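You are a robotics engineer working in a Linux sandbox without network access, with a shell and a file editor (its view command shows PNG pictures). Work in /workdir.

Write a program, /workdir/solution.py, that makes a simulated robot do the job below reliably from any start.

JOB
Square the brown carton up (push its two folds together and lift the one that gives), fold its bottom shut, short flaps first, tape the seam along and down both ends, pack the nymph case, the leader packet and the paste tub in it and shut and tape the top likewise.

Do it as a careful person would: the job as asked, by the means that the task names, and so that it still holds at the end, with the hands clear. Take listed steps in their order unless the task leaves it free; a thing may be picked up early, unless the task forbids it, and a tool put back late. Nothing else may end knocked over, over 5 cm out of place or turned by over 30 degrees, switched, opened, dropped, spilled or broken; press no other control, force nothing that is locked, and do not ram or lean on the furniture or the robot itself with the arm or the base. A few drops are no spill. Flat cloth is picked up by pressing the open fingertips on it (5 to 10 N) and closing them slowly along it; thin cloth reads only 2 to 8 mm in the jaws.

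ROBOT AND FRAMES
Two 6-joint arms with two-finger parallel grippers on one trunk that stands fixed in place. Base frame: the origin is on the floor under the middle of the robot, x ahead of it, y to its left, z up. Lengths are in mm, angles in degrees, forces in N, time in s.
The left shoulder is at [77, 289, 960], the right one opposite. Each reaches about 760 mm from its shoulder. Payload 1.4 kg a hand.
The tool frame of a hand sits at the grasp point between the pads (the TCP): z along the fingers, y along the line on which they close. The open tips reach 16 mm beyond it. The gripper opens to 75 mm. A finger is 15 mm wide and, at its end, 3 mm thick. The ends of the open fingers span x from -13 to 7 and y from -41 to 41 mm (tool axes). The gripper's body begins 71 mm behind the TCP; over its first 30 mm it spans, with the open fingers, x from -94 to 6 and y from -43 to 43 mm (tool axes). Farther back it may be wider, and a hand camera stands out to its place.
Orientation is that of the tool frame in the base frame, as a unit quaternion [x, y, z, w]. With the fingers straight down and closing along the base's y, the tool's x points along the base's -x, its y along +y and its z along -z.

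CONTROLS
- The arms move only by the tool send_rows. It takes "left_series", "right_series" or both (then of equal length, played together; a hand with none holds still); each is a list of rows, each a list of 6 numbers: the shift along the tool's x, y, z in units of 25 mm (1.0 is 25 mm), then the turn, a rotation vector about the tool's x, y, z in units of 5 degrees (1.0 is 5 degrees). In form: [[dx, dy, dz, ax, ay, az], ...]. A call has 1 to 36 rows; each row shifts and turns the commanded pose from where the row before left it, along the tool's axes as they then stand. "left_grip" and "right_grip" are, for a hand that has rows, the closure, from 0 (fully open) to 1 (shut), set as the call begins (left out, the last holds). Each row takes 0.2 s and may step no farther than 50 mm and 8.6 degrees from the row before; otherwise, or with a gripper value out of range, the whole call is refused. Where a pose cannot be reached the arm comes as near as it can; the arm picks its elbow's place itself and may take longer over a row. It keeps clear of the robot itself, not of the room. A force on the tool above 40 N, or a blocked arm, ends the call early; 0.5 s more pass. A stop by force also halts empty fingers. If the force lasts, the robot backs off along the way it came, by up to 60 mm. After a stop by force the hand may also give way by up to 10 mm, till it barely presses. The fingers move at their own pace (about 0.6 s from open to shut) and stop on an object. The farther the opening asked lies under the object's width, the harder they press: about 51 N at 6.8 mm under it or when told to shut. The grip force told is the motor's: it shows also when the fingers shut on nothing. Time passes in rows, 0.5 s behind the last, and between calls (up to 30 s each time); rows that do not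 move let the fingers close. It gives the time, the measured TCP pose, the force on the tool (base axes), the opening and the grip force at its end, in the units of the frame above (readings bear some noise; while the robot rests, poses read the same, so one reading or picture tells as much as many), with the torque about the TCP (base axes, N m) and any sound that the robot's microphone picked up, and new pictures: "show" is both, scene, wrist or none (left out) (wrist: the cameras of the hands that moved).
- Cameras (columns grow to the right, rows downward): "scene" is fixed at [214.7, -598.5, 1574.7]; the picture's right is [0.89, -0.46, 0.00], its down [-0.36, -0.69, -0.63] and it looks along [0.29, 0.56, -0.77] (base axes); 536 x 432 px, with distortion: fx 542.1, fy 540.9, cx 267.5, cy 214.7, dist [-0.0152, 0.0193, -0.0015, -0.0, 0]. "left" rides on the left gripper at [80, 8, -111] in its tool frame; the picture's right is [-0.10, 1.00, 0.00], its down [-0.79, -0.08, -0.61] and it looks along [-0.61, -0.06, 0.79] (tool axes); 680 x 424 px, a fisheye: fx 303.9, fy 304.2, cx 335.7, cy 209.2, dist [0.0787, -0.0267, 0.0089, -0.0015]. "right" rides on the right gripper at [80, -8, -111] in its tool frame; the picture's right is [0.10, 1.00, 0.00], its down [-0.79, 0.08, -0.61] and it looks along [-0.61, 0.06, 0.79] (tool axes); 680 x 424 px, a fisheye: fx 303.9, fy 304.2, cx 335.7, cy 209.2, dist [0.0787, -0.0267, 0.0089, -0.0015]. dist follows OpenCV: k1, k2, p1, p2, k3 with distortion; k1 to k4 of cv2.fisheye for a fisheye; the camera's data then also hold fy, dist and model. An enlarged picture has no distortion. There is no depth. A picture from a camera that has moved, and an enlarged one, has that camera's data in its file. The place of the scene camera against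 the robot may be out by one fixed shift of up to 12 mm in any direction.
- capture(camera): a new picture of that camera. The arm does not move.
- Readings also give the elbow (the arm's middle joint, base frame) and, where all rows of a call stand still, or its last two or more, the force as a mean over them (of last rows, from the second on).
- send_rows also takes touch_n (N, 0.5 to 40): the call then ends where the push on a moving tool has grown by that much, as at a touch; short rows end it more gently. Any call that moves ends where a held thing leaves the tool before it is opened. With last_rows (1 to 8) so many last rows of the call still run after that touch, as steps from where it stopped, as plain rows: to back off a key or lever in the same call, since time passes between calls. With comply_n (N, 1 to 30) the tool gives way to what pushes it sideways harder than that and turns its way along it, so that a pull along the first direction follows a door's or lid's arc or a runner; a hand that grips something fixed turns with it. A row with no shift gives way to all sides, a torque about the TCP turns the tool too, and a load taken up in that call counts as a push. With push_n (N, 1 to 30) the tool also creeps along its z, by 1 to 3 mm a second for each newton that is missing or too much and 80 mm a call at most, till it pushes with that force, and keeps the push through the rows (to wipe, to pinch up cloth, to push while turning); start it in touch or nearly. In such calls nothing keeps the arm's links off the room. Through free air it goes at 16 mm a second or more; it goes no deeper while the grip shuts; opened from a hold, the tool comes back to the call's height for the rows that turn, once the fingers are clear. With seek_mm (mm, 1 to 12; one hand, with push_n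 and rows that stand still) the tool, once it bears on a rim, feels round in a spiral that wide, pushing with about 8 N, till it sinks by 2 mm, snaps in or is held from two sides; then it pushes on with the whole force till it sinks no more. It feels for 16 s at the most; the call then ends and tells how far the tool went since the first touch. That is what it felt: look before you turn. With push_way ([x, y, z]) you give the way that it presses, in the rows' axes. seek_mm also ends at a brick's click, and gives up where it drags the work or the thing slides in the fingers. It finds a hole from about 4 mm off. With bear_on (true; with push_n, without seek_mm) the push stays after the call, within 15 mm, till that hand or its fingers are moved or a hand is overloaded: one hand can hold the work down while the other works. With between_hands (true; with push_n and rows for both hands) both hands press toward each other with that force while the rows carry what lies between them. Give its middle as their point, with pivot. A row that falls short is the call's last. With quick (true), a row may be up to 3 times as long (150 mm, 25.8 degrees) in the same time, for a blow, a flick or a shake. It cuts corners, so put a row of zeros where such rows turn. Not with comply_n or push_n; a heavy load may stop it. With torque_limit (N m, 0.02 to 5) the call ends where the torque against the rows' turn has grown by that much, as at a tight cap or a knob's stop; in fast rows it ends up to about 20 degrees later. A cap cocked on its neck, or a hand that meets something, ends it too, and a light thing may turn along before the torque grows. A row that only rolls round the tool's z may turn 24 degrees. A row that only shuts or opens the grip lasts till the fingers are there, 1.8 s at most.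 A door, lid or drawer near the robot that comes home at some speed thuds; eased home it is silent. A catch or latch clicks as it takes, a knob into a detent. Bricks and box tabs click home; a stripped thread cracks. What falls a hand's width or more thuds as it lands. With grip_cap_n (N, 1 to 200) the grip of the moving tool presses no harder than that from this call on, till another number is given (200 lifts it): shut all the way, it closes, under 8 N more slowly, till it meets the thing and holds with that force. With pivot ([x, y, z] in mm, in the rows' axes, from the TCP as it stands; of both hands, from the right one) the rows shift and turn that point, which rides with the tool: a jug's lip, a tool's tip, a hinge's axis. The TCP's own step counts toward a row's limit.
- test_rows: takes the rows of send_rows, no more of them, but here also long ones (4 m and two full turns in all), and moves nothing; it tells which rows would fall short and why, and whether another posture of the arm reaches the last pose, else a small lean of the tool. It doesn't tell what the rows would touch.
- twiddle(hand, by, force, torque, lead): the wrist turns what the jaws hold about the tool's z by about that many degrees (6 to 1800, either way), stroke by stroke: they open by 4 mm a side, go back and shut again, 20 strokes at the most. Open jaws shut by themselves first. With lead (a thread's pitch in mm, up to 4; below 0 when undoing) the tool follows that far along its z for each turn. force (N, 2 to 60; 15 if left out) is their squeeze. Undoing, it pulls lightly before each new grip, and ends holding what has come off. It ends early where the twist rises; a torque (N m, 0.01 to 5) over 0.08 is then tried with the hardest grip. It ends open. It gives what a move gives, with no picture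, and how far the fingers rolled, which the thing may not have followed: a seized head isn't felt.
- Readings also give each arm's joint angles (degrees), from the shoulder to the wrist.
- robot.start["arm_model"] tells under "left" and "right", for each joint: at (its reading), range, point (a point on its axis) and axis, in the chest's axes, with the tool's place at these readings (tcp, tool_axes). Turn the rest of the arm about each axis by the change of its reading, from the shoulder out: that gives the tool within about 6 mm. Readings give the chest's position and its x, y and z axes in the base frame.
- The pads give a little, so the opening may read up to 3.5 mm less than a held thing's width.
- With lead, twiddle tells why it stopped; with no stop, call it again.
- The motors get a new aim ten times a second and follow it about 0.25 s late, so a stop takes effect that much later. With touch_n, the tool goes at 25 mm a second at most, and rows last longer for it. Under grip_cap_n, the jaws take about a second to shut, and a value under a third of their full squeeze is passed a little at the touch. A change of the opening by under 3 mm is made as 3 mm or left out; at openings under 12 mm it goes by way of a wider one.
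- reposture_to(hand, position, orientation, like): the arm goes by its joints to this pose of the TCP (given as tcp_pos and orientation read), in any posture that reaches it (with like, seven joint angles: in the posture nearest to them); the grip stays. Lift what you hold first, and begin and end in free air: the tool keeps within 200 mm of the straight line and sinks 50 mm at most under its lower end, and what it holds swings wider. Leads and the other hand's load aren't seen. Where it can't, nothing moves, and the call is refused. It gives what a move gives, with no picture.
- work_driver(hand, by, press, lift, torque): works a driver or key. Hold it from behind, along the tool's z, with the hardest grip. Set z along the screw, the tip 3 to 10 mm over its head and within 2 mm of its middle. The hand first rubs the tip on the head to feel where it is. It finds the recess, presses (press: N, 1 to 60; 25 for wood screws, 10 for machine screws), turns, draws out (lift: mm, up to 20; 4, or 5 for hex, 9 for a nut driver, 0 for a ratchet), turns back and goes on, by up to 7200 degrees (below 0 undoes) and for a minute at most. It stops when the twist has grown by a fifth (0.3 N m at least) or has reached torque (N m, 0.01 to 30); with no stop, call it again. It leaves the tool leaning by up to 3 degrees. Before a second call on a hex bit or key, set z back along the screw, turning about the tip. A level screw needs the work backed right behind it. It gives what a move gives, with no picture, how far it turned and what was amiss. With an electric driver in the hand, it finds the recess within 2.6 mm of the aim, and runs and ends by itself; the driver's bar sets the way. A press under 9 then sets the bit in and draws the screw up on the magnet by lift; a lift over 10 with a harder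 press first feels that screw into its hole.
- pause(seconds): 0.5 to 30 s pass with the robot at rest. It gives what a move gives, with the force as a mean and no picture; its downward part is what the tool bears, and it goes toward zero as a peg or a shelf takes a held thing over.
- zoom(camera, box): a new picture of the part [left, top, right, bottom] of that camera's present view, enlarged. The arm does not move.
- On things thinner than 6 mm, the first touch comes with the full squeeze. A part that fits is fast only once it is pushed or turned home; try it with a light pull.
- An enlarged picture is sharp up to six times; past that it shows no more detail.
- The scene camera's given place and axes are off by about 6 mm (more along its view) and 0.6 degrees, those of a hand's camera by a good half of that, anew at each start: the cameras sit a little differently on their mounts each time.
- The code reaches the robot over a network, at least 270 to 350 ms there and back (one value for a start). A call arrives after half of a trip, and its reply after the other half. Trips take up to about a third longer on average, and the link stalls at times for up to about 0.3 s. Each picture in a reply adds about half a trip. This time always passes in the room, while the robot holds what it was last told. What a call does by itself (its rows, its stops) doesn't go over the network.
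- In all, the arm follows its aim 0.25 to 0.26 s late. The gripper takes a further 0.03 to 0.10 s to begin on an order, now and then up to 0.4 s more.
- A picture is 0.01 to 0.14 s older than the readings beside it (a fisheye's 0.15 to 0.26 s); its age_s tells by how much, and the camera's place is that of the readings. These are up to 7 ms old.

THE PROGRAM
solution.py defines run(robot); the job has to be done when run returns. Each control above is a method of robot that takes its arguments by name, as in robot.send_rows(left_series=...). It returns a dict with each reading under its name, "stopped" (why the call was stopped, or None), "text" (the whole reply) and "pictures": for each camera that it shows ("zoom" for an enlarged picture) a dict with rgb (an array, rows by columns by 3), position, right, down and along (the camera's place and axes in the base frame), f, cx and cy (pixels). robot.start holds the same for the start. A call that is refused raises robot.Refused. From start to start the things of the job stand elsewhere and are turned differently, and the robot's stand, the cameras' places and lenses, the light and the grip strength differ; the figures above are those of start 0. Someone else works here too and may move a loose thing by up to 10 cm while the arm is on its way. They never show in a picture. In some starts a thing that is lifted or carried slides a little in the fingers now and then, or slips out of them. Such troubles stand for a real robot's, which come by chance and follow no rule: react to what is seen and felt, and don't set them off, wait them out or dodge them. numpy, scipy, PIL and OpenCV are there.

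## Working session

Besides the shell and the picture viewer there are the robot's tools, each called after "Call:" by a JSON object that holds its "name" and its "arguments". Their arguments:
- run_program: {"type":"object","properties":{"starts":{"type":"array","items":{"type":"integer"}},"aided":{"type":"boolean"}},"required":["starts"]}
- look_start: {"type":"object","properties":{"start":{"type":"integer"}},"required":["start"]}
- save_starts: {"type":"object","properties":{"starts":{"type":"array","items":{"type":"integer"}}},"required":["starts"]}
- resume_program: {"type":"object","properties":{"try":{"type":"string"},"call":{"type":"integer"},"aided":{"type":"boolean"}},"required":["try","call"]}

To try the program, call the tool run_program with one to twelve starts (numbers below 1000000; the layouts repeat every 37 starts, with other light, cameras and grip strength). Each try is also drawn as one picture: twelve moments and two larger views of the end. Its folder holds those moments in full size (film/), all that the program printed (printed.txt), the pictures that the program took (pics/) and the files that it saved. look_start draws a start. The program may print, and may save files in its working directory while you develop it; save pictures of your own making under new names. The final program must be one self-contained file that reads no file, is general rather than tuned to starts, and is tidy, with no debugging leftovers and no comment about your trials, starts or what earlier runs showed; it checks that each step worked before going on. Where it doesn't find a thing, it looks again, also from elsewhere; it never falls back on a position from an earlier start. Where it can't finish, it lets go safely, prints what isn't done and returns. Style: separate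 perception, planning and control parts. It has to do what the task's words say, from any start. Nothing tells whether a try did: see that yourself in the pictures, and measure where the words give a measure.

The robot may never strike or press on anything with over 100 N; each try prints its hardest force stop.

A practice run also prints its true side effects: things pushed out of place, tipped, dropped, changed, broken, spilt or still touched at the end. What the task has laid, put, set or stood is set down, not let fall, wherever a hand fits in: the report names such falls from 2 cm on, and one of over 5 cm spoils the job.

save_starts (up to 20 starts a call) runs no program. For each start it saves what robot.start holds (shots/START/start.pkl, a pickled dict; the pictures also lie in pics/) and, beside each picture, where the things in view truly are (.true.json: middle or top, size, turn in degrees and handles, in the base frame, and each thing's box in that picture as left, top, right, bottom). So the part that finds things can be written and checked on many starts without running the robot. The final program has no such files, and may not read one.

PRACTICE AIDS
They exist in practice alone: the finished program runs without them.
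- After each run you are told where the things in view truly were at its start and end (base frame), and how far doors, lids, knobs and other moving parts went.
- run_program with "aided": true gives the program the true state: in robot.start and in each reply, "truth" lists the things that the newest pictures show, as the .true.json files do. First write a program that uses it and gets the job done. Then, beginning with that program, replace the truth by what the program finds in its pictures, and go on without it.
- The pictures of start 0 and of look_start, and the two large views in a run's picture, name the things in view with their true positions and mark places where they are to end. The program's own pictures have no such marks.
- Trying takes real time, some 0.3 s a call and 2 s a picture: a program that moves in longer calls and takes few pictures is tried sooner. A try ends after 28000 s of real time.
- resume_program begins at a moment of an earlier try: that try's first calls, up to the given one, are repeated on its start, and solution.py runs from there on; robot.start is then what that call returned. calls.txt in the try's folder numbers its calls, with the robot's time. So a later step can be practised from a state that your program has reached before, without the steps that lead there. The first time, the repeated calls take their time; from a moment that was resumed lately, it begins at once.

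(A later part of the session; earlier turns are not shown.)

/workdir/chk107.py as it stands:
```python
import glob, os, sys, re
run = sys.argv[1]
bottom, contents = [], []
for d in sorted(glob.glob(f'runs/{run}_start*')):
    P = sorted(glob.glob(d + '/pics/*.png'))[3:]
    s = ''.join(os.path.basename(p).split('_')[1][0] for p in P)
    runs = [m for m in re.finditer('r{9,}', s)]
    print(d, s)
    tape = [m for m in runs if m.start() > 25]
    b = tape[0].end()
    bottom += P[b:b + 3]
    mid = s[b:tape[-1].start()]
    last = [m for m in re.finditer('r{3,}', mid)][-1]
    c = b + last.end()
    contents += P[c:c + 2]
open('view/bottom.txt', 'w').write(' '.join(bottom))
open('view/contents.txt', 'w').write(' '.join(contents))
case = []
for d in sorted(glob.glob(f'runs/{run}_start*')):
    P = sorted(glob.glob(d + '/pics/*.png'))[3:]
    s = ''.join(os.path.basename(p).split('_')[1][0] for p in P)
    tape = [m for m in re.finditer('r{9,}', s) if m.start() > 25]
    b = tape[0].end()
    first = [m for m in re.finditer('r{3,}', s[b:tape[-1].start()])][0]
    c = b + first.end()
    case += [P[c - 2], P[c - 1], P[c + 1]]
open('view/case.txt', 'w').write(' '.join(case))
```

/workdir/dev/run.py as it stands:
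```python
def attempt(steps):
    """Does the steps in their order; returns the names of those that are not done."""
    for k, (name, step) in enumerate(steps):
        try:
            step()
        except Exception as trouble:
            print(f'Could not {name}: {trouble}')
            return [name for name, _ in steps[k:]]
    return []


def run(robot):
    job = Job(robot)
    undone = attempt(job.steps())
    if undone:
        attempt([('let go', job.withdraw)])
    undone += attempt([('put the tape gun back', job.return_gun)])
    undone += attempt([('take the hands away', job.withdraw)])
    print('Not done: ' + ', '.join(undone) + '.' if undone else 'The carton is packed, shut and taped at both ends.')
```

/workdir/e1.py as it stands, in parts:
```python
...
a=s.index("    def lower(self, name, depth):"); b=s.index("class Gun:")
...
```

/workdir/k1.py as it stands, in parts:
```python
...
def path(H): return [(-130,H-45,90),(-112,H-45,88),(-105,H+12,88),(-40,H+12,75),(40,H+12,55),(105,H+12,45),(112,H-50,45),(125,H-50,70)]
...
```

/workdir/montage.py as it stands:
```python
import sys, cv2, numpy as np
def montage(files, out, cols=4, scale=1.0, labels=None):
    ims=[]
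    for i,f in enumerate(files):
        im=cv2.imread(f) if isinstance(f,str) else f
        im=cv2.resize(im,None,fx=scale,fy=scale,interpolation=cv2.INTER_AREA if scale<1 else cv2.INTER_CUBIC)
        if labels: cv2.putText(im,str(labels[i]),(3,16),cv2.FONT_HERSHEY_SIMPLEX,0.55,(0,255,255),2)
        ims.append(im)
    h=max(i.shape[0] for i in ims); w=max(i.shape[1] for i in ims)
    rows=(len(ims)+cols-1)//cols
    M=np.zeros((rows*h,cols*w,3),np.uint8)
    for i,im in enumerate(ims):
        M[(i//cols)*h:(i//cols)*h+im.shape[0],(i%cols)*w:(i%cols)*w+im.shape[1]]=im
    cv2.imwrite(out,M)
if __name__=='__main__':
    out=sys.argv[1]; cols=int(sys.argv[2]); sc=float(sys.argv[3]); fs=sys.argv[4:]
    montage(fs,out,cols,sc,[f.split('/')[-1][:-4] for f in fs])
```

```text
truly, at the end (base frame, mm): brown carton middle [405.0, 79.0, 777.0], turned 31.0 degrees; brown carton inside top [442.0, 18.0, 738.0], turned 31.0 degrees; spool nut middle [560.0, -505.0, 775.0], turned -90.0 degrees; scrap tray middle [560.0, -305.0, 741.0], turned -87.0 degrees; reel spool middle [560.0, -505.0, 759.0], turned -130.0 degrees; brown carton front top flap middle [423.0, 49.0, 823.0], turned to 90.5 degrees (shut 90.0, open 0.0); reel frame middle [566.0, -505.0, 754.0], turned -90.0 degrees; brown carton left wall middle [357.0, -33.0, 777.0], turned to 87.5 degrees (shut 90.0, open 0.0); brown carton left top flap middle [387.0, -14.0, 814.0], turned to 97.9 degrees (shut 90.0, open 0.0); red tape gun middle [574.0, 493.0, 759.0], turned 1.0 degrees
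truly, parts that move: brown carton left bottom flap turns from 90 (shut) to 0 (open) degrees: 0 at the start, 0 to 160.3 on the way, 92.7 at the end; brown carton front bottom flap turns from 90 (shut) to 0 (open) degrees: 0 at the start, -3.1 to 90.6 on the way, 90 at the end; brown carton back bottom flap turns from 90 (shut) to 0 (open) degrees: 0 at the start, -20.2 to 90.3 on the way, 90 at the end; brown carton left wall turns from 90 (shut) to 0 (open) degrees: 2 at the start, 2 to 135 on the way, 87.5 at the end; brown carton right bottom flap turns from 90 (shut) to 0 (open) degrees: -0 at the start, -0 to 150.1 on the way, 89.9 at the end; brown carton back wall turns from 90 (shut) to 0 (open) degrees: 178 at the start, 45 to 178 on the way, 92.5 at the end; brown carton right wall turns from 90 (shut) to 0 (open) degrees: 2 at the start, 2 to 135 on the way, 87.5 at the end; brown carton left top flap turns from 90 (shut) to 0 (open) degrees: 0 at the start, 0 to 161.3 on the way, 97.9 at the end
The carton is packed, shut and taped at both ends.

start 407: the program ran to its end; ended at 1223 s after 532 calls; force stops 0; side effects: none; picture: runs/108_start407/film.png
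truly, at the start (base frame, mm): brown carton middle [535.0, 80.0, 732.0], turned -90.0 degrees; nymph case middle [622.0, -329.0, 743.0], turned -147.0 degrees; brown carton inside top [495.0, 80.0, 803.0], turned -90.0 degrees; leader packet middle [481.0, -345.0, 744.0], turned 33.0 degrees; paste tub middle [418.0, -247.0, 746.0], turned 153.0 degrees; brown carton left bottom flap middle [458.0, 110.0, 738.0], turned to 0.0 degrees (shut 90.0, open 0.0); brown carton front bottom flap middle [454.0, 80.0, 732.0], turned to 0.0 degrees (shut 90.0, open 0.0); brown carton back bottom flap middle [454.0, -60.0, 741.0], turned to 0.0 degrees (shut 90.0, open 0.0); brown carton left wall middle [535.0, 110.0, 738.0], turned to 2.0 degrees (shut 90.0, open 0.0); brown carton back wall middle [535.0, -60.0, 741.0], turned to 178.0 degrees (shut 90.0, open 0.0); brown carton left top flap middle [612.0, 110.0, 738.0], turned to 0.0 degrees (shut 90.0, open 0.0); brown carton front top flap middle [616.0, 80.0, 732.0], turned to 0.0 degrees (shut 90.0, open 0.0); brown carton back top flap middle [616.0, -60.0, 741.0], turned to 0.0 degrees (shut 90.0, open 0.0); red tape gun middle [554.0, 315.0, 759.0], turned 0.0 degrees; scrap tray middle [560.0, -455.0, 741.0], turned -87.0 degrees
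truly, at the end (base frame, mm): brown carton middle [406.0, 81.0, 777.0], turned 26.0 degrees; red tape gun middle [558.0, 312.0, 759.0], turned -2.0 degrees; scrap tray middle [560.0, -455.0, 741.0], turned -87.0 degrees; brown carton front top flap middle [422.0, 49.0, 823.0], turned to 90.5 degrees (shut 90.0, open 0.0); brown carton left top flap middle [380.0, -11.0, 815.0], turned to 95.9 degrees (shut 90.0, open 0.0); brown carton left wall middle [349.0, -28.0, 777.0], turned to 87.7 degrees (shut 90.0, open 0.0)
truly, parts that move: brown carton left bottom flap turns from 90 (shut) to 0 (open) degrees: 0 at the start, 0 to 161.7 on the way, 92.9 at the end; brown carton front bottom flap turns from 90 (shut) to 0 (open) degrees: 0 at the start, -3.8 to 90.5 on the way, 90 at the end; brown carton back bottom flap turns from 90 (shut) to 0 (open) degrees: 0 at the start, -19 to 90.4 on the way, 90 at the end; brown carton left wall turns from 90 (shut) to 0 (open) degrees: 2 at the start, 2 to 135 on the way, 87.7 at the end; brown carton back wall turns from 90 (shut) to 0 (open) degrees: 178 at the start, 45 to 178 on the way, 92.3 at the end; brown carton left top flap turns from 90 (shut) to 0 (open) degrees: 0 at the start, 0 to 157.9 on the way, 95.9 at the end; brown carton front top flap turns from 90 (shut) to 0 (open) degrees: 0 at the start, -13.1 to 90.5 on the way, 90.5 at the end; brown carton back top flap turns from 90 (shut) to 0 (open) degrees: 0 at the start, -13.2 to 90.4 on the way, 90.4 at the end
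The carton is packed, shut and taped at both ends.

start 408: the program ran to its end; ended at 1185 s after 503 calls; force stops 0; side effects: none; picture: runs/108_start408/film.png
truly, at the start (base frame, mm): brown carton middle [502.0, 208.0, 732.0], turned -94.0 degrees; nymph case middle [491.0, -242.0, 743.0], turned -171.0 degrees; brown carton inside top [462.0, 210.0, 803.0], turned -94.0 degrees; leader packet middle [419.0, -133.0, 744.0], turned -95.0 degrees; paste tub middle [541.0, -152.0, 746.0], turned 124.0 degrees; brown carton left bottom flap middle [426.0, 243.0, 738.0], turned to 0.0 degrees (shut 90.0, open 0.0); brown carton front bottom flap middle [421.0, 213.0, 732.0], turned to 0.0 degrees (shut 90.0, open 0.0); spool nut middle [510.0, -555.0, 775.0], turned -90.0 degrees; reel spool middle [510.0, -555.0, 759.0], turned -130.0 degrees; brown carton back bottom flap middle [412.0, 73.0, 741.0], turned to 0.0 degrees (shut 90.0, open 0.0); brown carton left wall middle [504.0, 238.0, 738.0], turned to 2.0 degrees (shut 90.0, open 0.0); reel frame middle [516.0, -555.0, 754.0], turned -90.0 degrees; brown carton right bottom flap middle [414.0, 43.0, 734.0], turned to -0.0 degrees (shut 90.0, open 0.0); scrap tray middle [510.0, -355.0, 741.0], turned -87.0 degrees; brown carton back wall middle [493.0, 68.0, 741.0], turned to 178.0 degrees (shut 90.0, open 0.0); brown carton right wall middle [491.0, 38.0, 734.0], turned to 2.0 degrees (shut 90.0, open 0.0)
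truly, at the end (base frame, mm): brown carton middle [368.0, 83.0, 777.0], turned 33.0 degrees; brown carton inside top [408.0, 23.0, 738.0], turned 33.0 degrees; scrap tray middle [510.0, -355.0, 741.0], turned -87.0 degrees; red tape gun middle [514.0, 433.0, 759.0], turned -2.0 degrees; spool nut middle [510.0, -555.0, 775.0], turned -90.0 degrees; reel spool middle [510.0, -555.0, 759.0], turned -130.0 degrees; brown carton front top flap middle [388.0, 54.0, 823.0], turned to 90.4 degrees (shut 90.0, open 0.0); reel frame middle [516.0, -555.0, 754.0], turned -90.0 degrees; brown carton right top flap middle [466.0, 60.0, 815.0], turned to 95.9 degrees (shut 90.0, open 0.0); brown carton left top flap middle [354.0, -11.0, 816.0], turned to 94.8 degrees (shut 90.0, open 0.0); brown carton left wall middle [324.0, -31.0, 777.0], turned to 88.2 degrees (shut 90.0, open 0.0); brown carton right wall middle [495.0, 80.0, 777.0], turned to 88.2 degrees (shut 90.0, open 0.0)
truly, parts that move: brown carton left bottom flap turns from 90 (shut) to 0 (open) degrees: 0 at the start, 0 to 161 on the way, 93.4 at the end; brown carton front bottom flap turns from 90 (shut) to 0 (open) degrees: 0 at the start, -6.2 to 90.4 on the way, 90 at the end; brown carton back bottom flap turns from 90 (shut) to 0 (open) degrees: 0 at the start, -18.5 to 90.5 on the way, 90 at the end; brown carton left wall turns from 90 (shut) to 0 (open) degrees: 2 at the start, 2 to 135 on the way, 88.2 at the end; brown carton right bottom flap turns from 90 (shut) to 0 (open) degrees: -0 at the start, -0 to 150 on the way, 89.7 at the end; brown carton back wall turns from 90 (shut) to 0 (open) degrees: 178 at the start, 45 to 178 on the way, 91.8 at the end; brown carton right wall turns from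 90 (shut) to 0 (open) degrees: 2 at the start, 2 to 135 on the way, 88.2 at the end; brown carton left top flap turns from 90 (shut) to 0 (open) degrees: 0 at the start, 0 to 156.6 on the way, 94.8 at the end
The carton is packed, shut and taped at both ends.
```

```bash
cd /workdir; python3 chk107.py 108; F=""; for d in runs/108_start*; do F="$F $(ls $d/pics/*.png | tail -6 | head -3 | tr '\n' ' ')"; done; python3 montage.py view/a.png 6 0.45 $F; python3 montage.py view/b.png 6 0.42 $(cat view/bottom.txt)
```

```text
runs/108_start397 lrlrlrrrrrrlrlrlrlrlllllrlrlrlrlrlrlrllrlrrrrrrrrrrrrrlrllrlrlrrrrlrrrrlrrrrlrlrlrlrllrlrrrrrrrrrrrrrlrllll
runs/108_start398 lrlrlrrrrrrrrrlrlrlrlrlllllrlrlrlrlrlrlrllrlrrrrrrrrrrrrrlrllrlrlrrrrlrrrrlrrrrlrlrlrlrlrllrlrrrrrrrrrrrrrlrllll
runs/108_start399 lrlrlrrrrrrrrrlrlrlrlrlllllrlrlrlrlrlrllrlrrrrrrrrrrrrrlrllrlrlrrrrlrrrrlrrrrlrlrlrlrlrlrllrlrrrrrrrrrrrrrlrllll
runs/108_start400 lrlrlrrrrrrrrrlrlrlrlrlllllrlrlrlrlrlrllrlrrrrrrrrrrrrrlrllrlrlrrrrlrrrrlrrrrlrlrlrlrlrllrlrrrrrrrrrrrrrlrllll
runs/108_start401 lrlrlrlrlrlrrrrrrrrrrrrrrrrrrrrrlrlrlrlrlllllrlrlrlrlrlrllrlrrrrrrrrrrrrrlrllrlrlrrrrlrrrrlrrrrlrlrlrlrlrllrlrrrrrrrrrrrrrlrllll
runs/108_start402 lrlrlrlrlrlrrrrrrrrrrrlrlrlrlrlllllrlrlrlrlrlrllrlrrrrrrrrrrrrrlrlllrlrrrrrrrrrrrrrlrlllrlrrrrrrrrrrrrrlrllrlrlrrrrlrrrrlrrrrlrlrlrlrlrlrllrlrrrrrrrrrrrrrlrllll
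runs/108_start403 lrlrlrrrrrrrrrrrrrrlrlrlrlrlrlllllrlrlrlrlrlrllrlrrrrrrrrrrrrrlrllrlrlrrrrlrrrrlrrrrlrlrlrlrlrllrlrrrrrrrrrrrrrlrllll
runs/108_start404 lrlrlrlrlrlrrrrrrrrrrrrrrrrrrrlrlrlrlrlllllrlrlrlrlrlrllrlrrrrrrrrrrrrrlrllrlrlrrrrlrrrrlrrrrlrlrlrlrllrlrrrrrrrrrrrrrlrllll
runs/108_start405 lrlrlrrrrrrrrrrlrlrlrlrlllllrlrlrlrlrlrllrlrrrrrrrrrrrrrlrllrlrlrrrrlrrrrlrrrrrrlrlrlrlrlrlrllrlrrrrrrrrrrrrrlrllll
runs/108_start406 lrlrlrlrlrlrrrrrrrrrrrrrrrrrlrlrlrlrlllllrlrlrlrlrlrllrlrrrrrrrrrrrrrlrllrlrlrrrrlrrrrlrrrrlrlrlrlrlrllrlrrrrrrrrrrrrrlrllll
runs/108_start407 lrlrlrrrrrrrrrlrlrlrlrlllllrlrlrlrlrlrllrlrrrrrrrrrrrrrlrllrlrlrrrrlrrrrlrrrrlrlrlrlrllrlrrrrrrrrrrrrrlrllll
runs/108_start408 lrlrlrrrrlrlrlrlrlllllrlrlrlrlrlrllrlrrrrrrrrrrrrrrlrllrlrlrrrrlrrrrlrrrrlrlrlrlrllrlrrrrrrrrrrrrrlrllll
```

View /workdir/view/a.png

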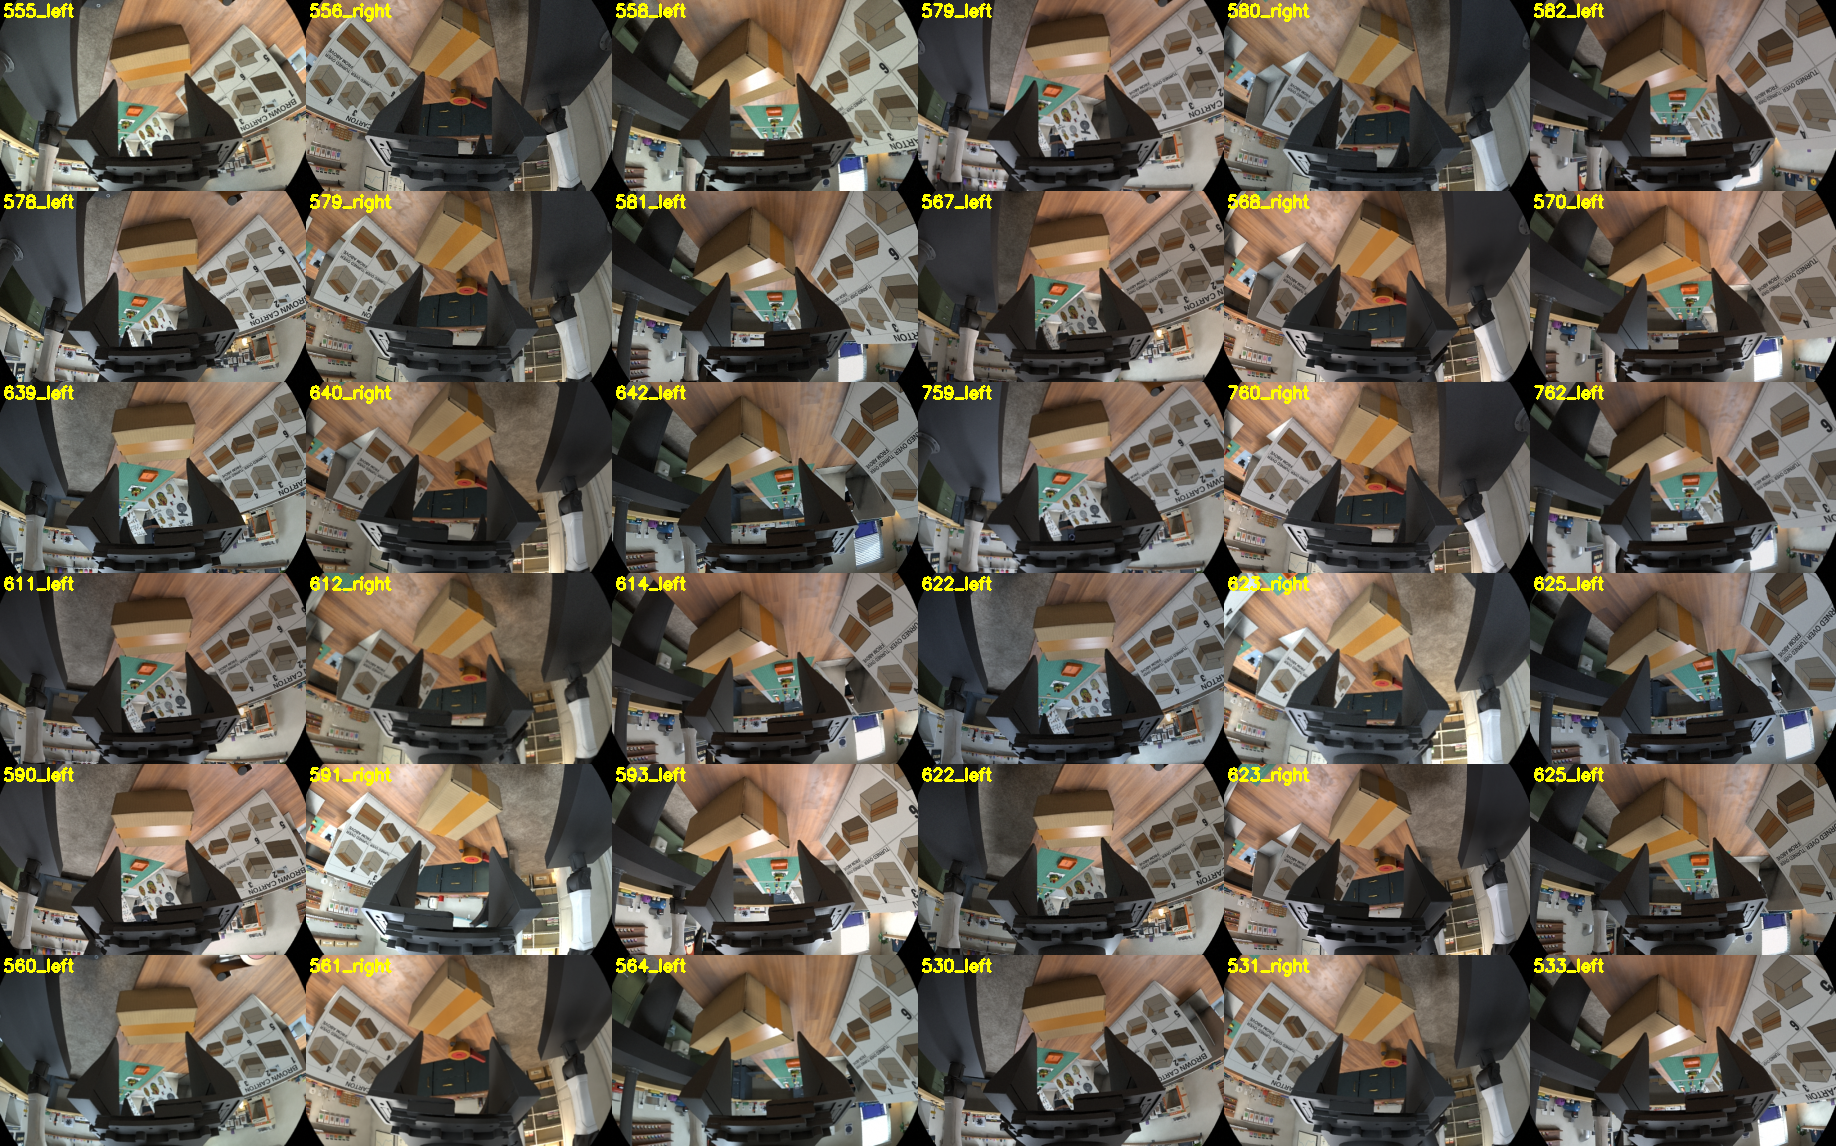

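View /workdir/view/b.png

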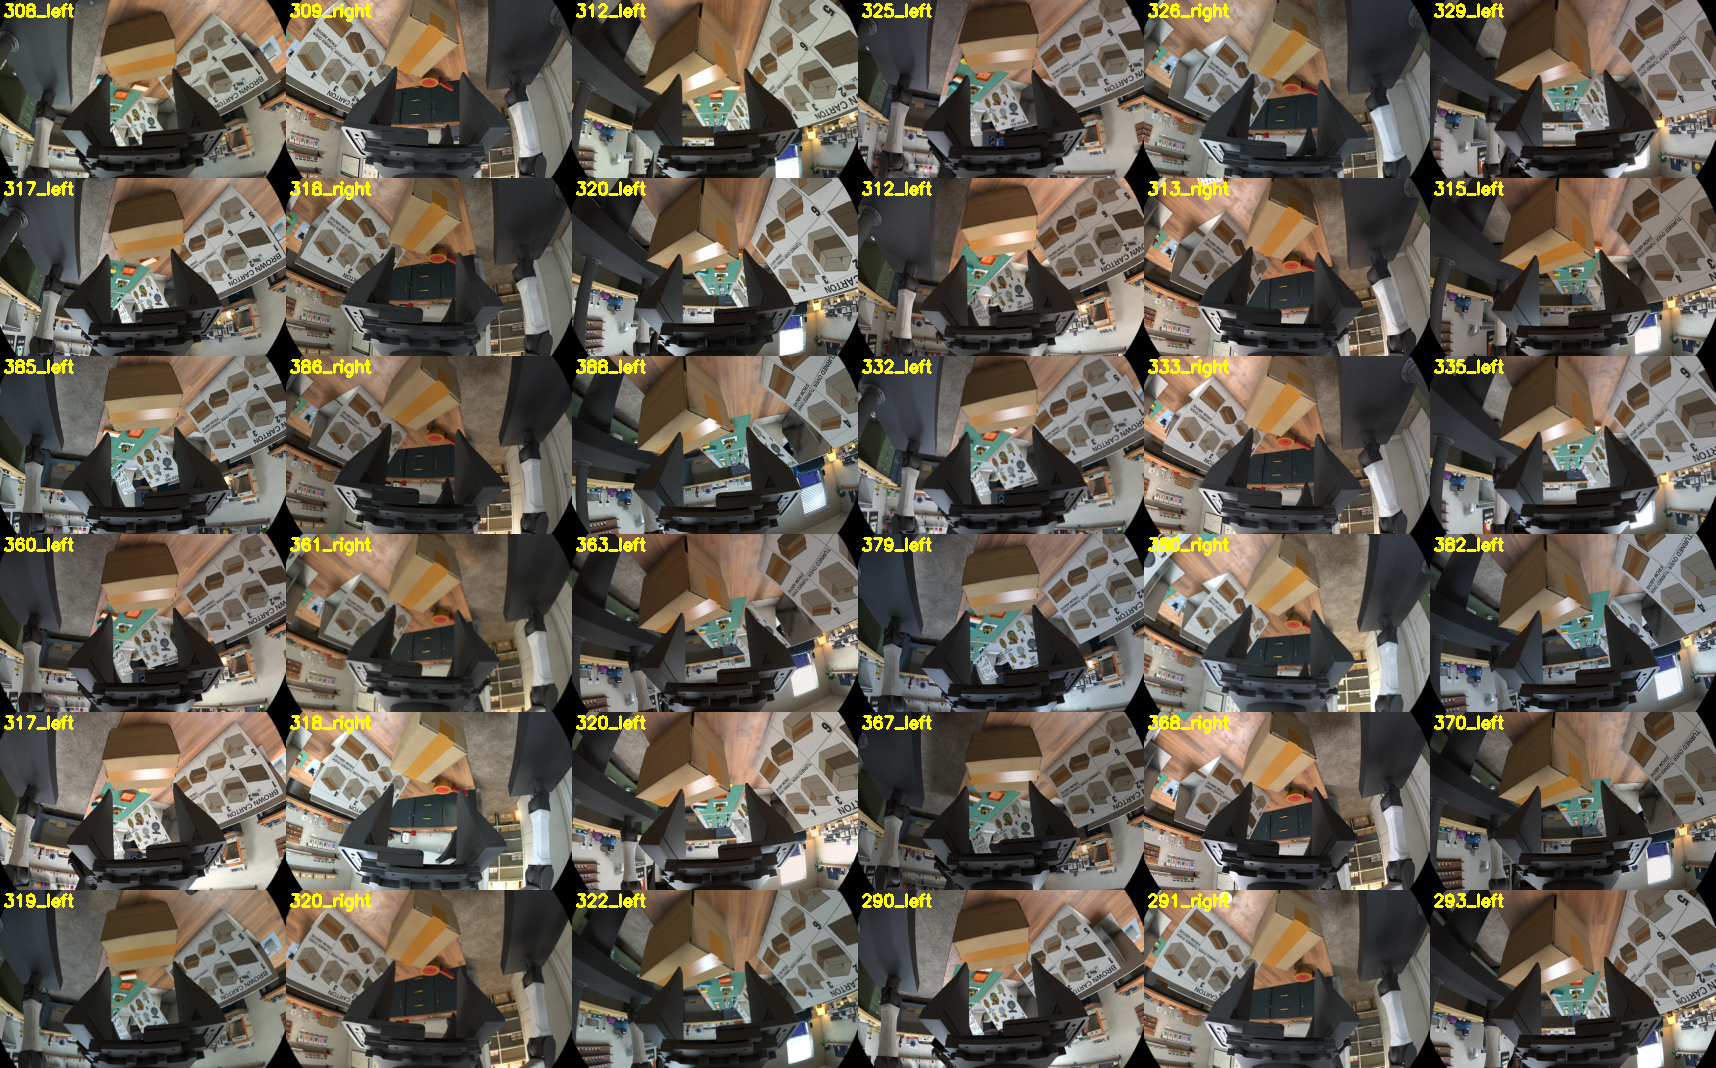

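```bash
cd /workdir; ls runs/108_start402/pics/*.png | xargs -n1 basename | sed -n 50,112p | tr '\n' ' '; grep -n "def " dev/job.py dev/run.py | head -100
```

```text
251_left.png 257_left.png 258_right.png 262_left.png 272_right.png 274_right.png 285_right.png 288_right.png 290_right.png 294_right.png 296_right.png 298_right.png 300_right.png 302_right.png 304_right.png 308_right.png 310_right.png 332_left.png 333_right.png 335_left.png 337_left.png 342_left.png 343_right.png 346_left.png 356_right.png 358_right.png 369_right.png 372_right.png 374_right.png 378_right.png 380_right.png 382_right.png 384_right.png 386_right.png 388_right.png 392_right.png 394_right.png 415_left.png 416_right.png 418_left.png 420_left.png 425_left.png 426_right.png 430_left.png 438_right.png 440_right.png 452_right.png 456_right.png 458_right.png 461_right.png 463_right.png 465_right.png 467_right.png 469_right.png 471_right.png 475_right.png 477_right.png 499_left.png 500_right.png 502_left.png 513_left.png 514_right.png 527_left.png dev/job.py:6:def closure(width):
dev/job.py:13:    def __init__(self, rig):
dev/job.py:18:    def watch(self, poses):
dev/job.py:25:    def overview(self, stations, hands=HANDS):
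dev/job.py:28:    def survey(self):
dev/job.py:42:    def gun_footprint(self):
dev/job.py:45:    def see(self, what, finder, target, hands=HANDS):
dev/job.py:55:    def see_lying(self, name, guess, hands):
dev/job.py:58:    def see_flat(self):
dev/job.py:62:    def see_gun(self):
dev/job.py:66:    def see_item(self, name):
dev/job.py:70:    def see_squared(self):
dev/job.py:78:    def see_carton(self, *others, **changes):
dev/job.py:82:        def finder(views):
dev/job.py:88:    def see_tape(self):
dev/job.py:94:    def room(self, points, beside=()):
dev/job.py:107:    def __init__(self, rig, bench):
dev/job.py:111:    def outline(self, name):
dev/job.py:114:    def way_in(self, name, beside):
dev/job.py:116:        def room(points):
dev/job.py:121:    def drag_nearer(self, name):
dev/job.py:132:    def pick(self, name, offset=0.0):
dev/job.py:165:    def holding(self, name):
dev/job.py:168:    def carry(self, name, *stations):
dev/job.py:179:    def place_for(self, name, zone, grasp):
dev/job.py:181:        def room(points):
dev/job.py:186:    def set_down(self, name, B, grasp):
dev/job.py:196:    def put_down(self):
dev/job.py:200:    def set_aside(self, name, zone):
dev/job.py:206:    def clear(self, zone):
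dev/job.py:234:    def lower(self, name):
dev/job.py:248:    def centre(self, C):
dev/job.py:256:    def leave_inside(self, name):
dev/job.py:267:    def stow(self, name):
dev/job.py:293:    def __init__(self, rig, bench):
dev/job.py:300:    def take(self, grasp):
dev/job.py:316:    def check(self, stopped):
dev/job.py:325:    def release(self, U, grasp):
dev/job.py:333:    def bearing(self, U, grasp):
dev/job.py:336:    def lay(self, goal):
dev/job.py:352:    def lay_ready(self):
dev/job.py:358:    def carry(self, *stations):
dev/job.py:362:    def roller(self, C):
dev/job.py:367:    def to(self, C, x, z, pitch, push=(0, 0), step=8.0, pressed=None, within=None):
dev/job.py:384:    def sighted(self, resting=True, in_view=True):
dev/job.py:401:    def tape(self):
dev/job.py:413:    def up_near_end(self):
dev/job.py:434:    def along_seam(self):
dev/job.py:461:    def down_far_end(self):
dev/job.py:483:    def leave_seam(self):
dev/job.py:489:    def steady(self):
dev/job.py:495:    def retreat(self):
dev/job.py:507:    def put_down(self):
dev/job.py:514:    def __init__(self, robot):
dev/job.py:520:    def place(self, z, turned=0.0):
dev/job.py:524:    def flat_place(self):
dev/job.py:528:    def make_room(self):
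dev/job.py:535:    def fetch_flat(self):
dev/job.py:559:    def meet_folds(self, F, height):
dev/job.py:563:        def beside(clear, z):
dev/job.py:579:    def open_folds(self, F, height):
dev/job.py:584:        def squeeze(hand, force, lift=0.0):
dev/job.py:588:        def span():
dev/job.py:611:    def crease_corners(self, F, hinge):
dev/job.py:620:    def square(self):
dev/job.py:626:    def let_go(self):
dev/job.py:632:    def raise_tube(self):
dev/job.py:655:    def stand_up(self):
dev/job.py:662:    def align(self, within=(13, 3.5)):
dev/job.py:666:        def clamp(C, *how):
dev/job.py:684:    def splay(self):
dev/job.py:688:        def tips(y, z):
dev/job.py:697:    def start_shorts(self):
dev/job.py:718:    def fold_shorts(self):
dev/job.py:740:    def fold_long(self, side, now):
dev/job.py:764:    def gather_longs(self):
dev/job.py:768:        def tips(clear, lift):
dev/job.py:778:    def fold_longs(self):
dev/job.py:792:    def hold_longs(self):
dev/job.py:803:    def tape_seam(self):
dev/job.py:820:    def close_end(self):
dev/job.py:833:    def close_bottom(self):
dev/job.py:837:    def tip_over(self):
dev/job.py:844:        def clamp(angle, force=0.0, clear=0.0, lift=0.0):
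dev/job.py:857:    def set_upright(self):
dev/job.py:879:    def turn_over(self):
dev/job.py:889:    def pack(self):
dev/job.py:895:    def return_gun(self):
dev/job.py:899:    def withdraw(self):
dev/job.py:910:    def steps(self):
dev/run.py:1:def attempt(steps):
dev/run.py:12:def run(robot):
```

```bash
cd /workdir; P=runs/108_start402/pics; python3 montage.py view/a.png 3 0.9 $P/332_left.png $P/333_right.png $P/335_left.png $P/415_left.png $P/416_right.png $P/418_left.png $P/499_left.png $P/500_right.png $P/502_left.png; sed -n 76,93p dev/job.py; sed -n 800,836p dev/job.py; grep -n "tape" dev/eyes.py dev/plan.py | head -20; cat pv.py
```

```text
        return self.flat is None

    def see_carton(self, *others, **changes):
        """Finds the carton as it should be after these changes, or else in one of the other states."""
        guesses = self.carton._replace(**changes), *others

        def finder(views):
            return next(filter(None, (fit_carton(views, guess) for guess in guesses)), None)

        self.carton = self.see('carton', finder, pos(guesses[0].pose) + 30 * Z)
        return self.carton

    def see_tape(self):
        """The share of the near end, the seam and the far end that shows tape, once the carton has been seen."""
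        C = self.carton.pose
        behind = watching('left', apply(C, (HALF_LONG, 0, 20)), heading(C[:3, 0]) - 125, 55, 260)
        return tape_seen(self.views + self.watch({'left': behind}), self.carton)

        bench.carton = held or bench.carton
        return held is not None and held.shut()

    def tape_seam(self):
        """One go at taping."""
        rig, gun = self.rig, self.gun
        gun.lay_ready()
        try:
            if self.hold_longs() and gun.take(TAPING_GRASP):
                gun.tape()
                gun.put_down()
        except Dropped:
            rig.lift('left', 40)
        except Stuck:
            log('! tape', traceback.format_exc()[-400:].replace('\n', ' '))  #DEV
            gun.retreat()
            gun.put_down()
        if rig.tip('right', self.bench.carton.pose)[2] < 100:
            rig.lift('right', 110, step=20)

    def close_end(self):
        self.fold_shorts()
        heard = self.gun.laid = np.zeros(3, bool)
        for _ in range(4):
            self.fold_longs()
            self.align()
            self.tape_seam()
            if self.bench.see_carton(longs=(90.0, 90.0) if heard[1] else (55.0, 55.0)).shut():
                seen = self.bench.see_tape()
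                if np.where(np.isnan(seen), heard, seen > np.where(heard, 0.4, 0.75)).all():
                    return
        raise Stuck('the tape does not hold the seam')

    def close_bottom(self):
        self.start_shorts()
        self.close_end()

dev/eyes.py:148:def tape_seen(views, carton):
dev/eyes.py:149:    """The share of the near end, the seam and the far end that shows tape; NaN for a part that is hidden."""
dev/eyes.py:177:    def taped(fit, least):
dev/eyes.py:178:        return min(fit.params[6:8]) > least and tape_seen(views, guess.changed(fit.params))[1] > 0.7
dev/eyes.py:184:        for _ in range(0 if taped(fit, 78) else 3):
dev/eyes.py:189:        if guess.changed(fit.params).shut() or taped(fit, 62):
dev/plan.py:81:    The seam runs to the right of the right forearm, so that the tape gun passes it.
dev/plan.py:192:    """The right fingertips on the taped seam, so near its middle that a push on the far end does not turn the carton."""
dev/plan.py:242:# the tape gun
"""Views from the pictures of a run of the final build."""
import sys, json, glob, os, numpy as np, cv2
src=''.join(open(f'dev/{n}.py').read()+'\n' for n in 'head geo things cam shapes fit eyes plan'.split())
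src=''.join(l for l in src.splitlines(True) if '#DEV' not in l or 'CONTRAST' in l or 'FITS' in l)
CONTRAST=[]; FITS=[]
def log(*a): pass
exec(src)
def mount(hand):
    s=SIDE[hand]
    R=np.column_stack([(-0.10*s,1,0),(-0.79,-0.08*s,-0.61),(-0.61,-0.06*s,0.79)])
    return pose((80,8*s,-111),Rotation.from_matrix(R).as_matrix())
def pview(run,name,cal,width=75):
    p=json.load(open(f'runs/{run}/pics/{name}.json')); p['rgb']=cv2.imread(f'runs/{run}/pics/{name}.png')[:,:,::-1].copy()
    hand=name.split('_')[1]
    cam=pose(p['position'],Rotation.from_matrix(np.column_stack([p[k] for k in ('right','down','along')])).as_matrix())
    v=View(p,cam@inv(mount(hand)),hand,width,cal); v.rgb=p['rgb']; v.name=name
    return v
```

View /workdir/view/a.png

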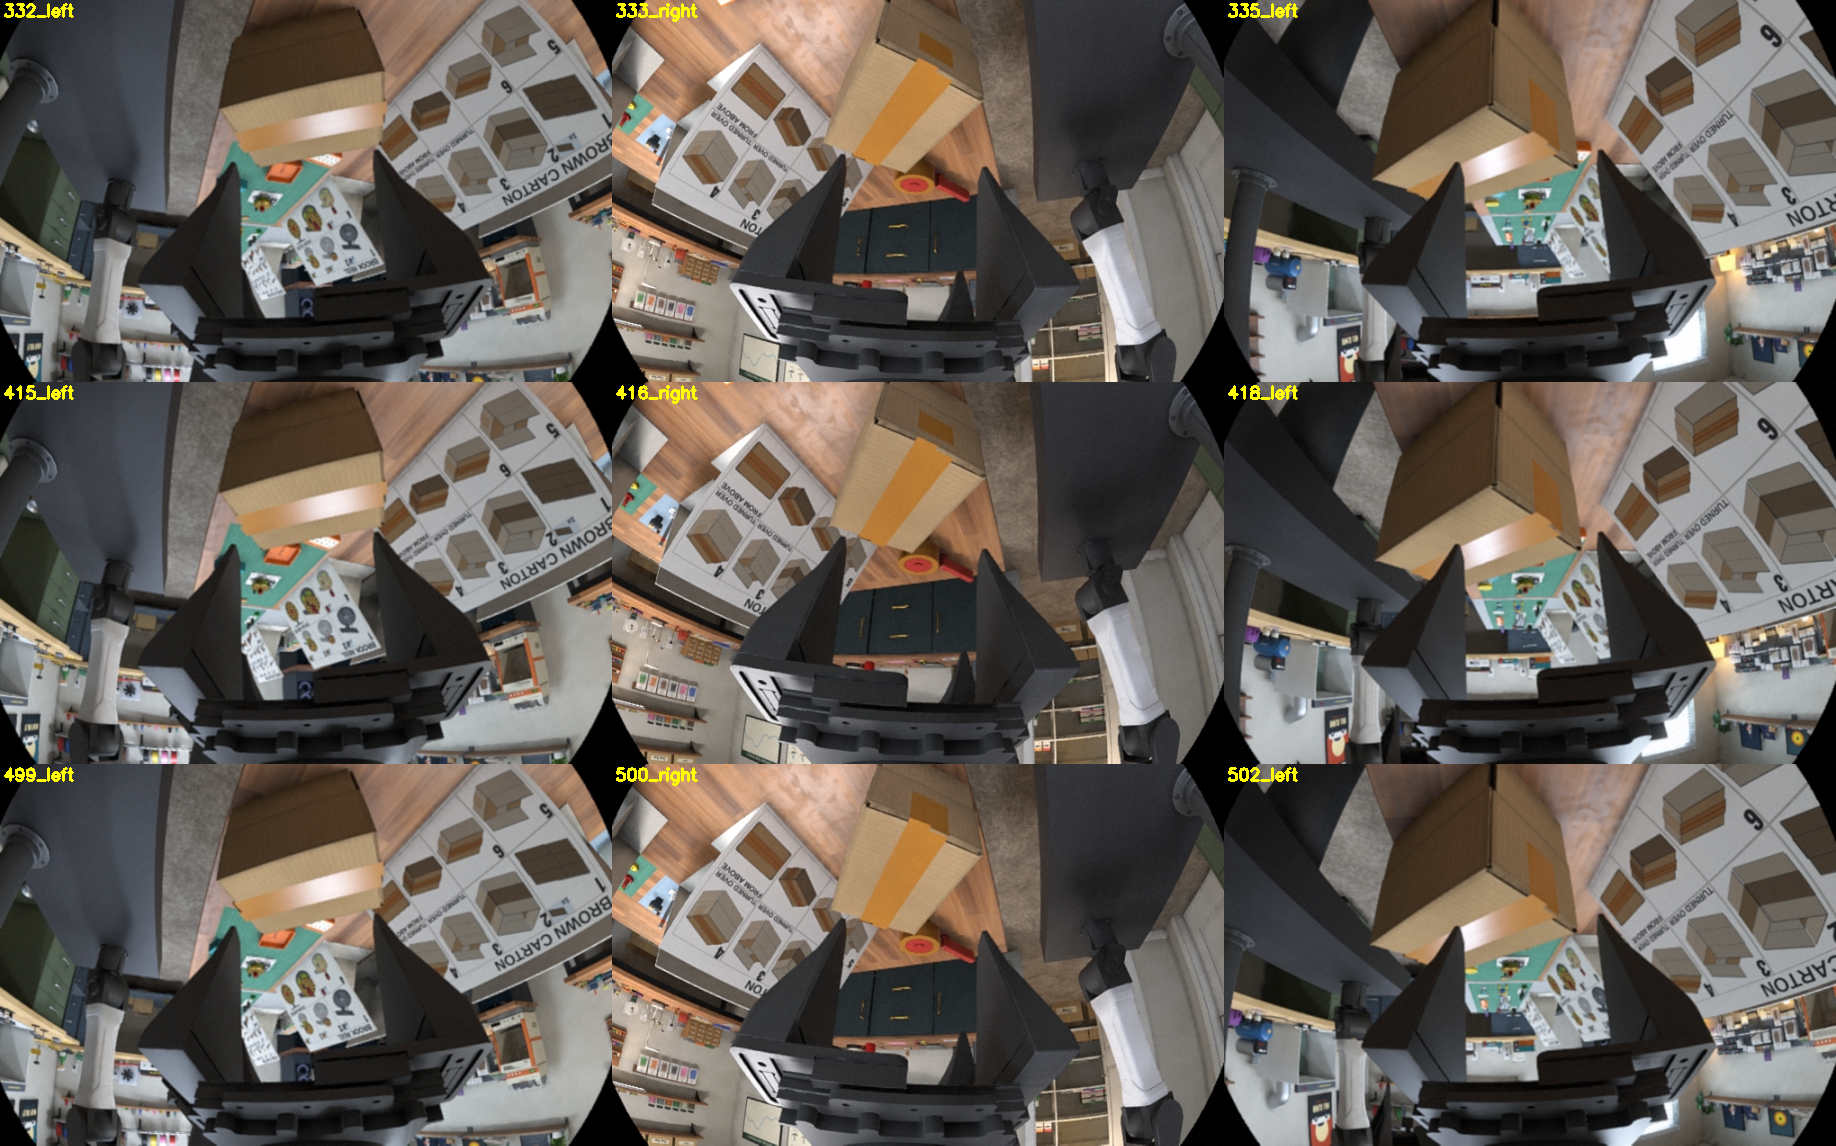

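```bash
cd /workdir; cat > edges.py <<'EOF'
import glob, os, re, sys, cv2, numpy as np
def crop(p, box, lab):
    im = cv2.imread(p)[box[1]:box[3], box[0]:box[2]]
    im = np.clip(im * (170 / np.percentile(im, 90)), 0, 255).astype(np.uint8)
    im = cv2.resize(im, None, fx=1.75, fy=1.75, interpolation=cv2.INTER_CUBIC)
    cv2.putText(im, lab, (2, 14), 0, 0.5, (0, 255, 255), 1)
    return im
T = []
for run in sys.argv[1:]:
    for d in sorted(glob.glob(f'runs/{run}_start*')):
        P = sorted(glob.glob(d + '/pics/*.png'))[3:]
        s = ''.join(os.path.basename(p).split('_')[1][0] for p in P)
        tape = [m for m in re.finditer('r{12,}lrll', s) if m.start() > 25]
        for m, n in ((tape[-2], 'b'), (tape[-1], 't')):
            T.append(crop(P[m.end() - 3], (290, 0, 430, 125), d[-3:] + n))
while len(T) % 8: T.append(T[0] * 0)
cv2.imwrite('view/a.png', np.vstack([np.hstack(T[i:i + 8]) for i in range(0, len(T), 8)]))
EOF
python3 edges.py 107 108; sed -n 358,488p dev/job.py; sed -n 146,172p dev/eyes.py
```

```text
    def carry(self, *stations):
        for T in stations:
            self.check(self.rig.go('left', *by_joints('left', self.rig.aim('left'), T), step=20, turn=6))

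    def roller(self, C):
        """Where the readings put the roller on the carton, and the gun's pitch."""
        U = inv(C) @ self.rig.pose('left') @ inv(TAPING_GRASP)
        return np.r_[pos(U), heading((-U[0, 0], -U[2, 0]))]

    def to(self, C, x, z, pitch, push=(0, 0), step=8.0, pressed=None, within=None):
        """Moves the roller in the seam's plane; what it misses across the push is made up next time."""
        goal, free = vec(x, 0, z, pitch), vec(pressed != 'wall', 1, pressed != 'top', 1)
        for _ in range(1 if within is None else 5):
            aim = goal + self.bias
            self.check(self.rig.go('left', taping_pose(C, aim[:3], aim[3], self.tilt, push), step=step, turn=4))
            missed = goal - self.roller(C)
            if np.abs((1 - free) * missed).max() > 22:
                raise RanOff('the roller has run off the carton')
            self.bias = np.clip(self.bias + 0.6 * free * missed, -35, 35)
            if pressed == 'top':
                self.bias[2] += np.clip(self.rig.last['left_force'][2] + push[1] + 2, -4, 8)
            if within is None or np.abs(free * missed)[:3].max() < within:
                return
        if np.abs(free * missed)[:3].max() > 2 * within + 3:
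            raise Stuck('the roller is held up')

    def sighted(self, resting=True, in_view=True):
        """The carton's frame, shifted so that the readings give the roller's true place in it."""
        rig, bench = self.rig, self.bench
        carton, fit = follow_carton(rig.view('right'), bench.carton)
        if carton is None and self.blind:
            raise Stuck('the carton has not stayed in place')
        bench.carton, self.blind = carton or bench.carton, carton is None
        C, U = bench.carton.pose, shifted(rig.true_pose('left') @ inv(TAPING_GRASP), self.slip)
        if resting:
            U[2, 3] = C[2, 3] + SHUT_FACE + ROLLER - 1
        seen = find_roller(fit, U, resting) if carton and in_view else None
        spy_roller(rig, C, U, seen)  #DEV
        seen = pos(U) if seen is None else seen
        self.slip += seen - pos(U)
        self.frame = shifted(C, pos(rig.pose('left') @ inv(TAPING_GRASP)) - seen)
        return self.frame

    def tape(self):
        """Lays one strip up the near end, along the seam and down the far end, and cuts it.

        Notes for each of these three parts whether the tape was heard to run off the roll.
        """
        C = self.bench.carton.pose
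        self.bias, self.slip, self.blind = np.zeros(4), vec(0, 0, 3), False
        self.tilt = -C[:3, 0] @ self.rig.misturned('left', taping_pose(C, (-50, 0, ON_TOP), 90))
        for k, part in enumerate((self.up_near_end, self.along_seam, self.down_far_end)):
            self.laid[k] |= 'rip' in part()
        log('tape', self.laid)  #DEV

    def up_near_end(self):
        rig, C = self.rig, self.bench.carton.pose
        self.carry(self.bearing(up(self.bench.gun, 150), TAPING_GRASP), taping_pose(C, (45, 155, 120), 82))
        self.check(rig.go('left', taping_pose(C, (-95, 105, 115), 88), step=25))
        self.to(C, -85, 100, 84, step=15)
        C = self.sighted(resting=False, in_view=False)
        self.to(C, -80, 80, 82, within=6)
        C = self.sighted(resting=False)
        self.to(C, -130, 76, 80, step=12)
        self.to(C, -130, 40, 80)
        self.to(C, -129, 4, 79, step=12, within=4)
        rig.listen()
        self.to(C, -ON_WALL, 4, 79, (4, 0), 6, 'wall')
        for z in (20, 42):
            self.to(C, -ON_WALL, z, 80, (4, 1.5), 8, 'wall')
        with contextlib.suppress(RanOff):
            self.to(C, -ON_WALL, 56, 82, (1.5, 0), 8, 'wall')
        self.to(C, -110, ON_TOP + 13, 87, within=6)
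        self.to(C, -89, ON_TOP + 11, 92, within=6)
        return rig.listen()

    def along_seam(self):
        C = self.sighted(resting=False)
        for _ in range(3):
            self.to(C, -89, ON_TOP + 11, 92, within=4)
            lifted = self.bias[2]
            self.to(C, -88, ON_TOP, 92, (0, -8), 8, 'top')
            C = self.sighted()
            if abs(self.roller(C)[1]) < 9:
                break
            self.bias[2] = lifted
        self.to(C, -84, ON_TOP, 92, (2.5, -8), 8, 'top')
        self.sighted()
        self.leave_seam()
        for x in (-56, -28):
            self.to(self.sighted(in_view=False), x, ON_TOP, 92, (2.5, -8), 8, 'top')
        for x, pitch, *lead in ((-3, 83, 8, 0), (22, 70, 6, 2), (46, 59, 1, 6), (68, 49, -2, 4)):
            C = self.sighted(in_view=False)
            self.slip += C[:3, :3] @ vec(-2, -1.3, 0)
            self.bias[1:3] += lead
            self.to(C, x, ON_TOP, pitch, (2.5, -7), 8, 'top')
        self.steady()
        with contextlib.suppress(RanOff):
            self.to(self.sighted(), 92, ON_TOP, 40, (2.5, -6), 8, 'top')
            self.to(self.sighted(), 100, ON_TOP, 38, (2.5, -6), 8, 'top', within=9)
        self.bias[2] = lifted
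        return self.rig.listen()

    def down_far_end(self):
        rig, C = self.rig, self.frame
        self.to(C, ON_WALL + 10, ON_TOP + 4, 38, within=7)
        for _ in range(3):
            self.to(C, ON_WALL + 13, 36, 38, within=6)
            rig.listen()
            self.to(C, ON_WALL, 36, 38, (-4, 0), 8, 'wall')
            self.to(C, ON_WALL, 20, 38, (-4, -1), 8, 'wall')
            if 'rip' in rig.heard:
                break
            C = self.sighted(resting=False, in_view=False)
        self.to(C, ON_WALL, 6, 38, (-4, -1), 8, 'wall')
        heard = rig.listen()
        for pitch in (45, 55, 63):
            self.to(C, ON_WALL, 6, pitch, (-4, 0), 8, 'wall')
            if rig.heard.endswith('snap'):
                break
        self.to(C, ON_WALL + 22, 12, pitch)
        self.to(C, ON_WALL + 18, 100, 72, step=20)
        rig.lift('right', 90, step=20)
        return heard

    def leave_seam(self):
        """Once the roller holds the flaps, the right hand makes way, before the tape's sticky side comes near it."""
        C = self.bench.carton.pose
        self.rig.go('right', hold_pose(C, SHUT_FACE + 12, 18), step=12)
        self.rig.go('right', hold_pose(C, SHUT_FACE + 18, -90), step=20)



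def tape_seen(views, carton):
    """The share of the near end, the seam and the far end that shows tape; NaN for a part that is hidden."""
    wall, shares = HALF_LONG + BOARD, []
    ends = [vec(*[(s * wall, 0, SHUT_FACE - z) for z in range(9, 30, 4)]) for s in (-1, 1)]
    for line, out in ((ends[0], -X), (vec(*[(x, 0, SHUT_FACE) for x in range(-90, 91, 6)]), Z), (ends[1], X)):
        points = apply(carton.pose, line[:, None] + np.outer((-8, 8, -40, 40), Y))
        contrast = np.full(len(line), np.nan)
        for view in views:
            camera = view.corrected()
            pixels = view.project(points, camera)
            colour = sampled(blurred(view.colour, 1.5), pixels)
            differs = np.linalg.norm(colour[:, :2, None] - colour[:, None, 2:], axis=3).min((1, 2))
            facing = unit(pos(camera) - points.mean((0, 1))) @ carton.pose[:3, :3] @ out > 0.2
            contrast = np.fmax(contrast, np.where(view.sees(pixels).all(1) & facing, differs, np.nan))
        shown = contrast[~np.isnan(contrast)]
        CONTRAST.append(np.round(np.percentile(shown, (10, 90)), 2) if len(shown) else None)  #DEV
        shares.append((shown > 0.11).mean() if len(shown) > len(line) / 2 else np.nan)
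    return vec(*shares)


def lies_inside(view, carton, name):
    """Tells whether a view into the open carton shows an item's colours."""
    points = apply(carton.pose, [(x, y, -10) for x in range(-84, 85, 4) for y in range(-60, 61, 4)])
    shown = sampled(view.tints[np.setdiff1d(LOOKS[name][1], PLAIN)].max(0), view.project(points, view.corrected()))
    return 16 * (shown > 0.7).sum() > 0.2 * SIZE[name][0] * SIZE[name][1]
```

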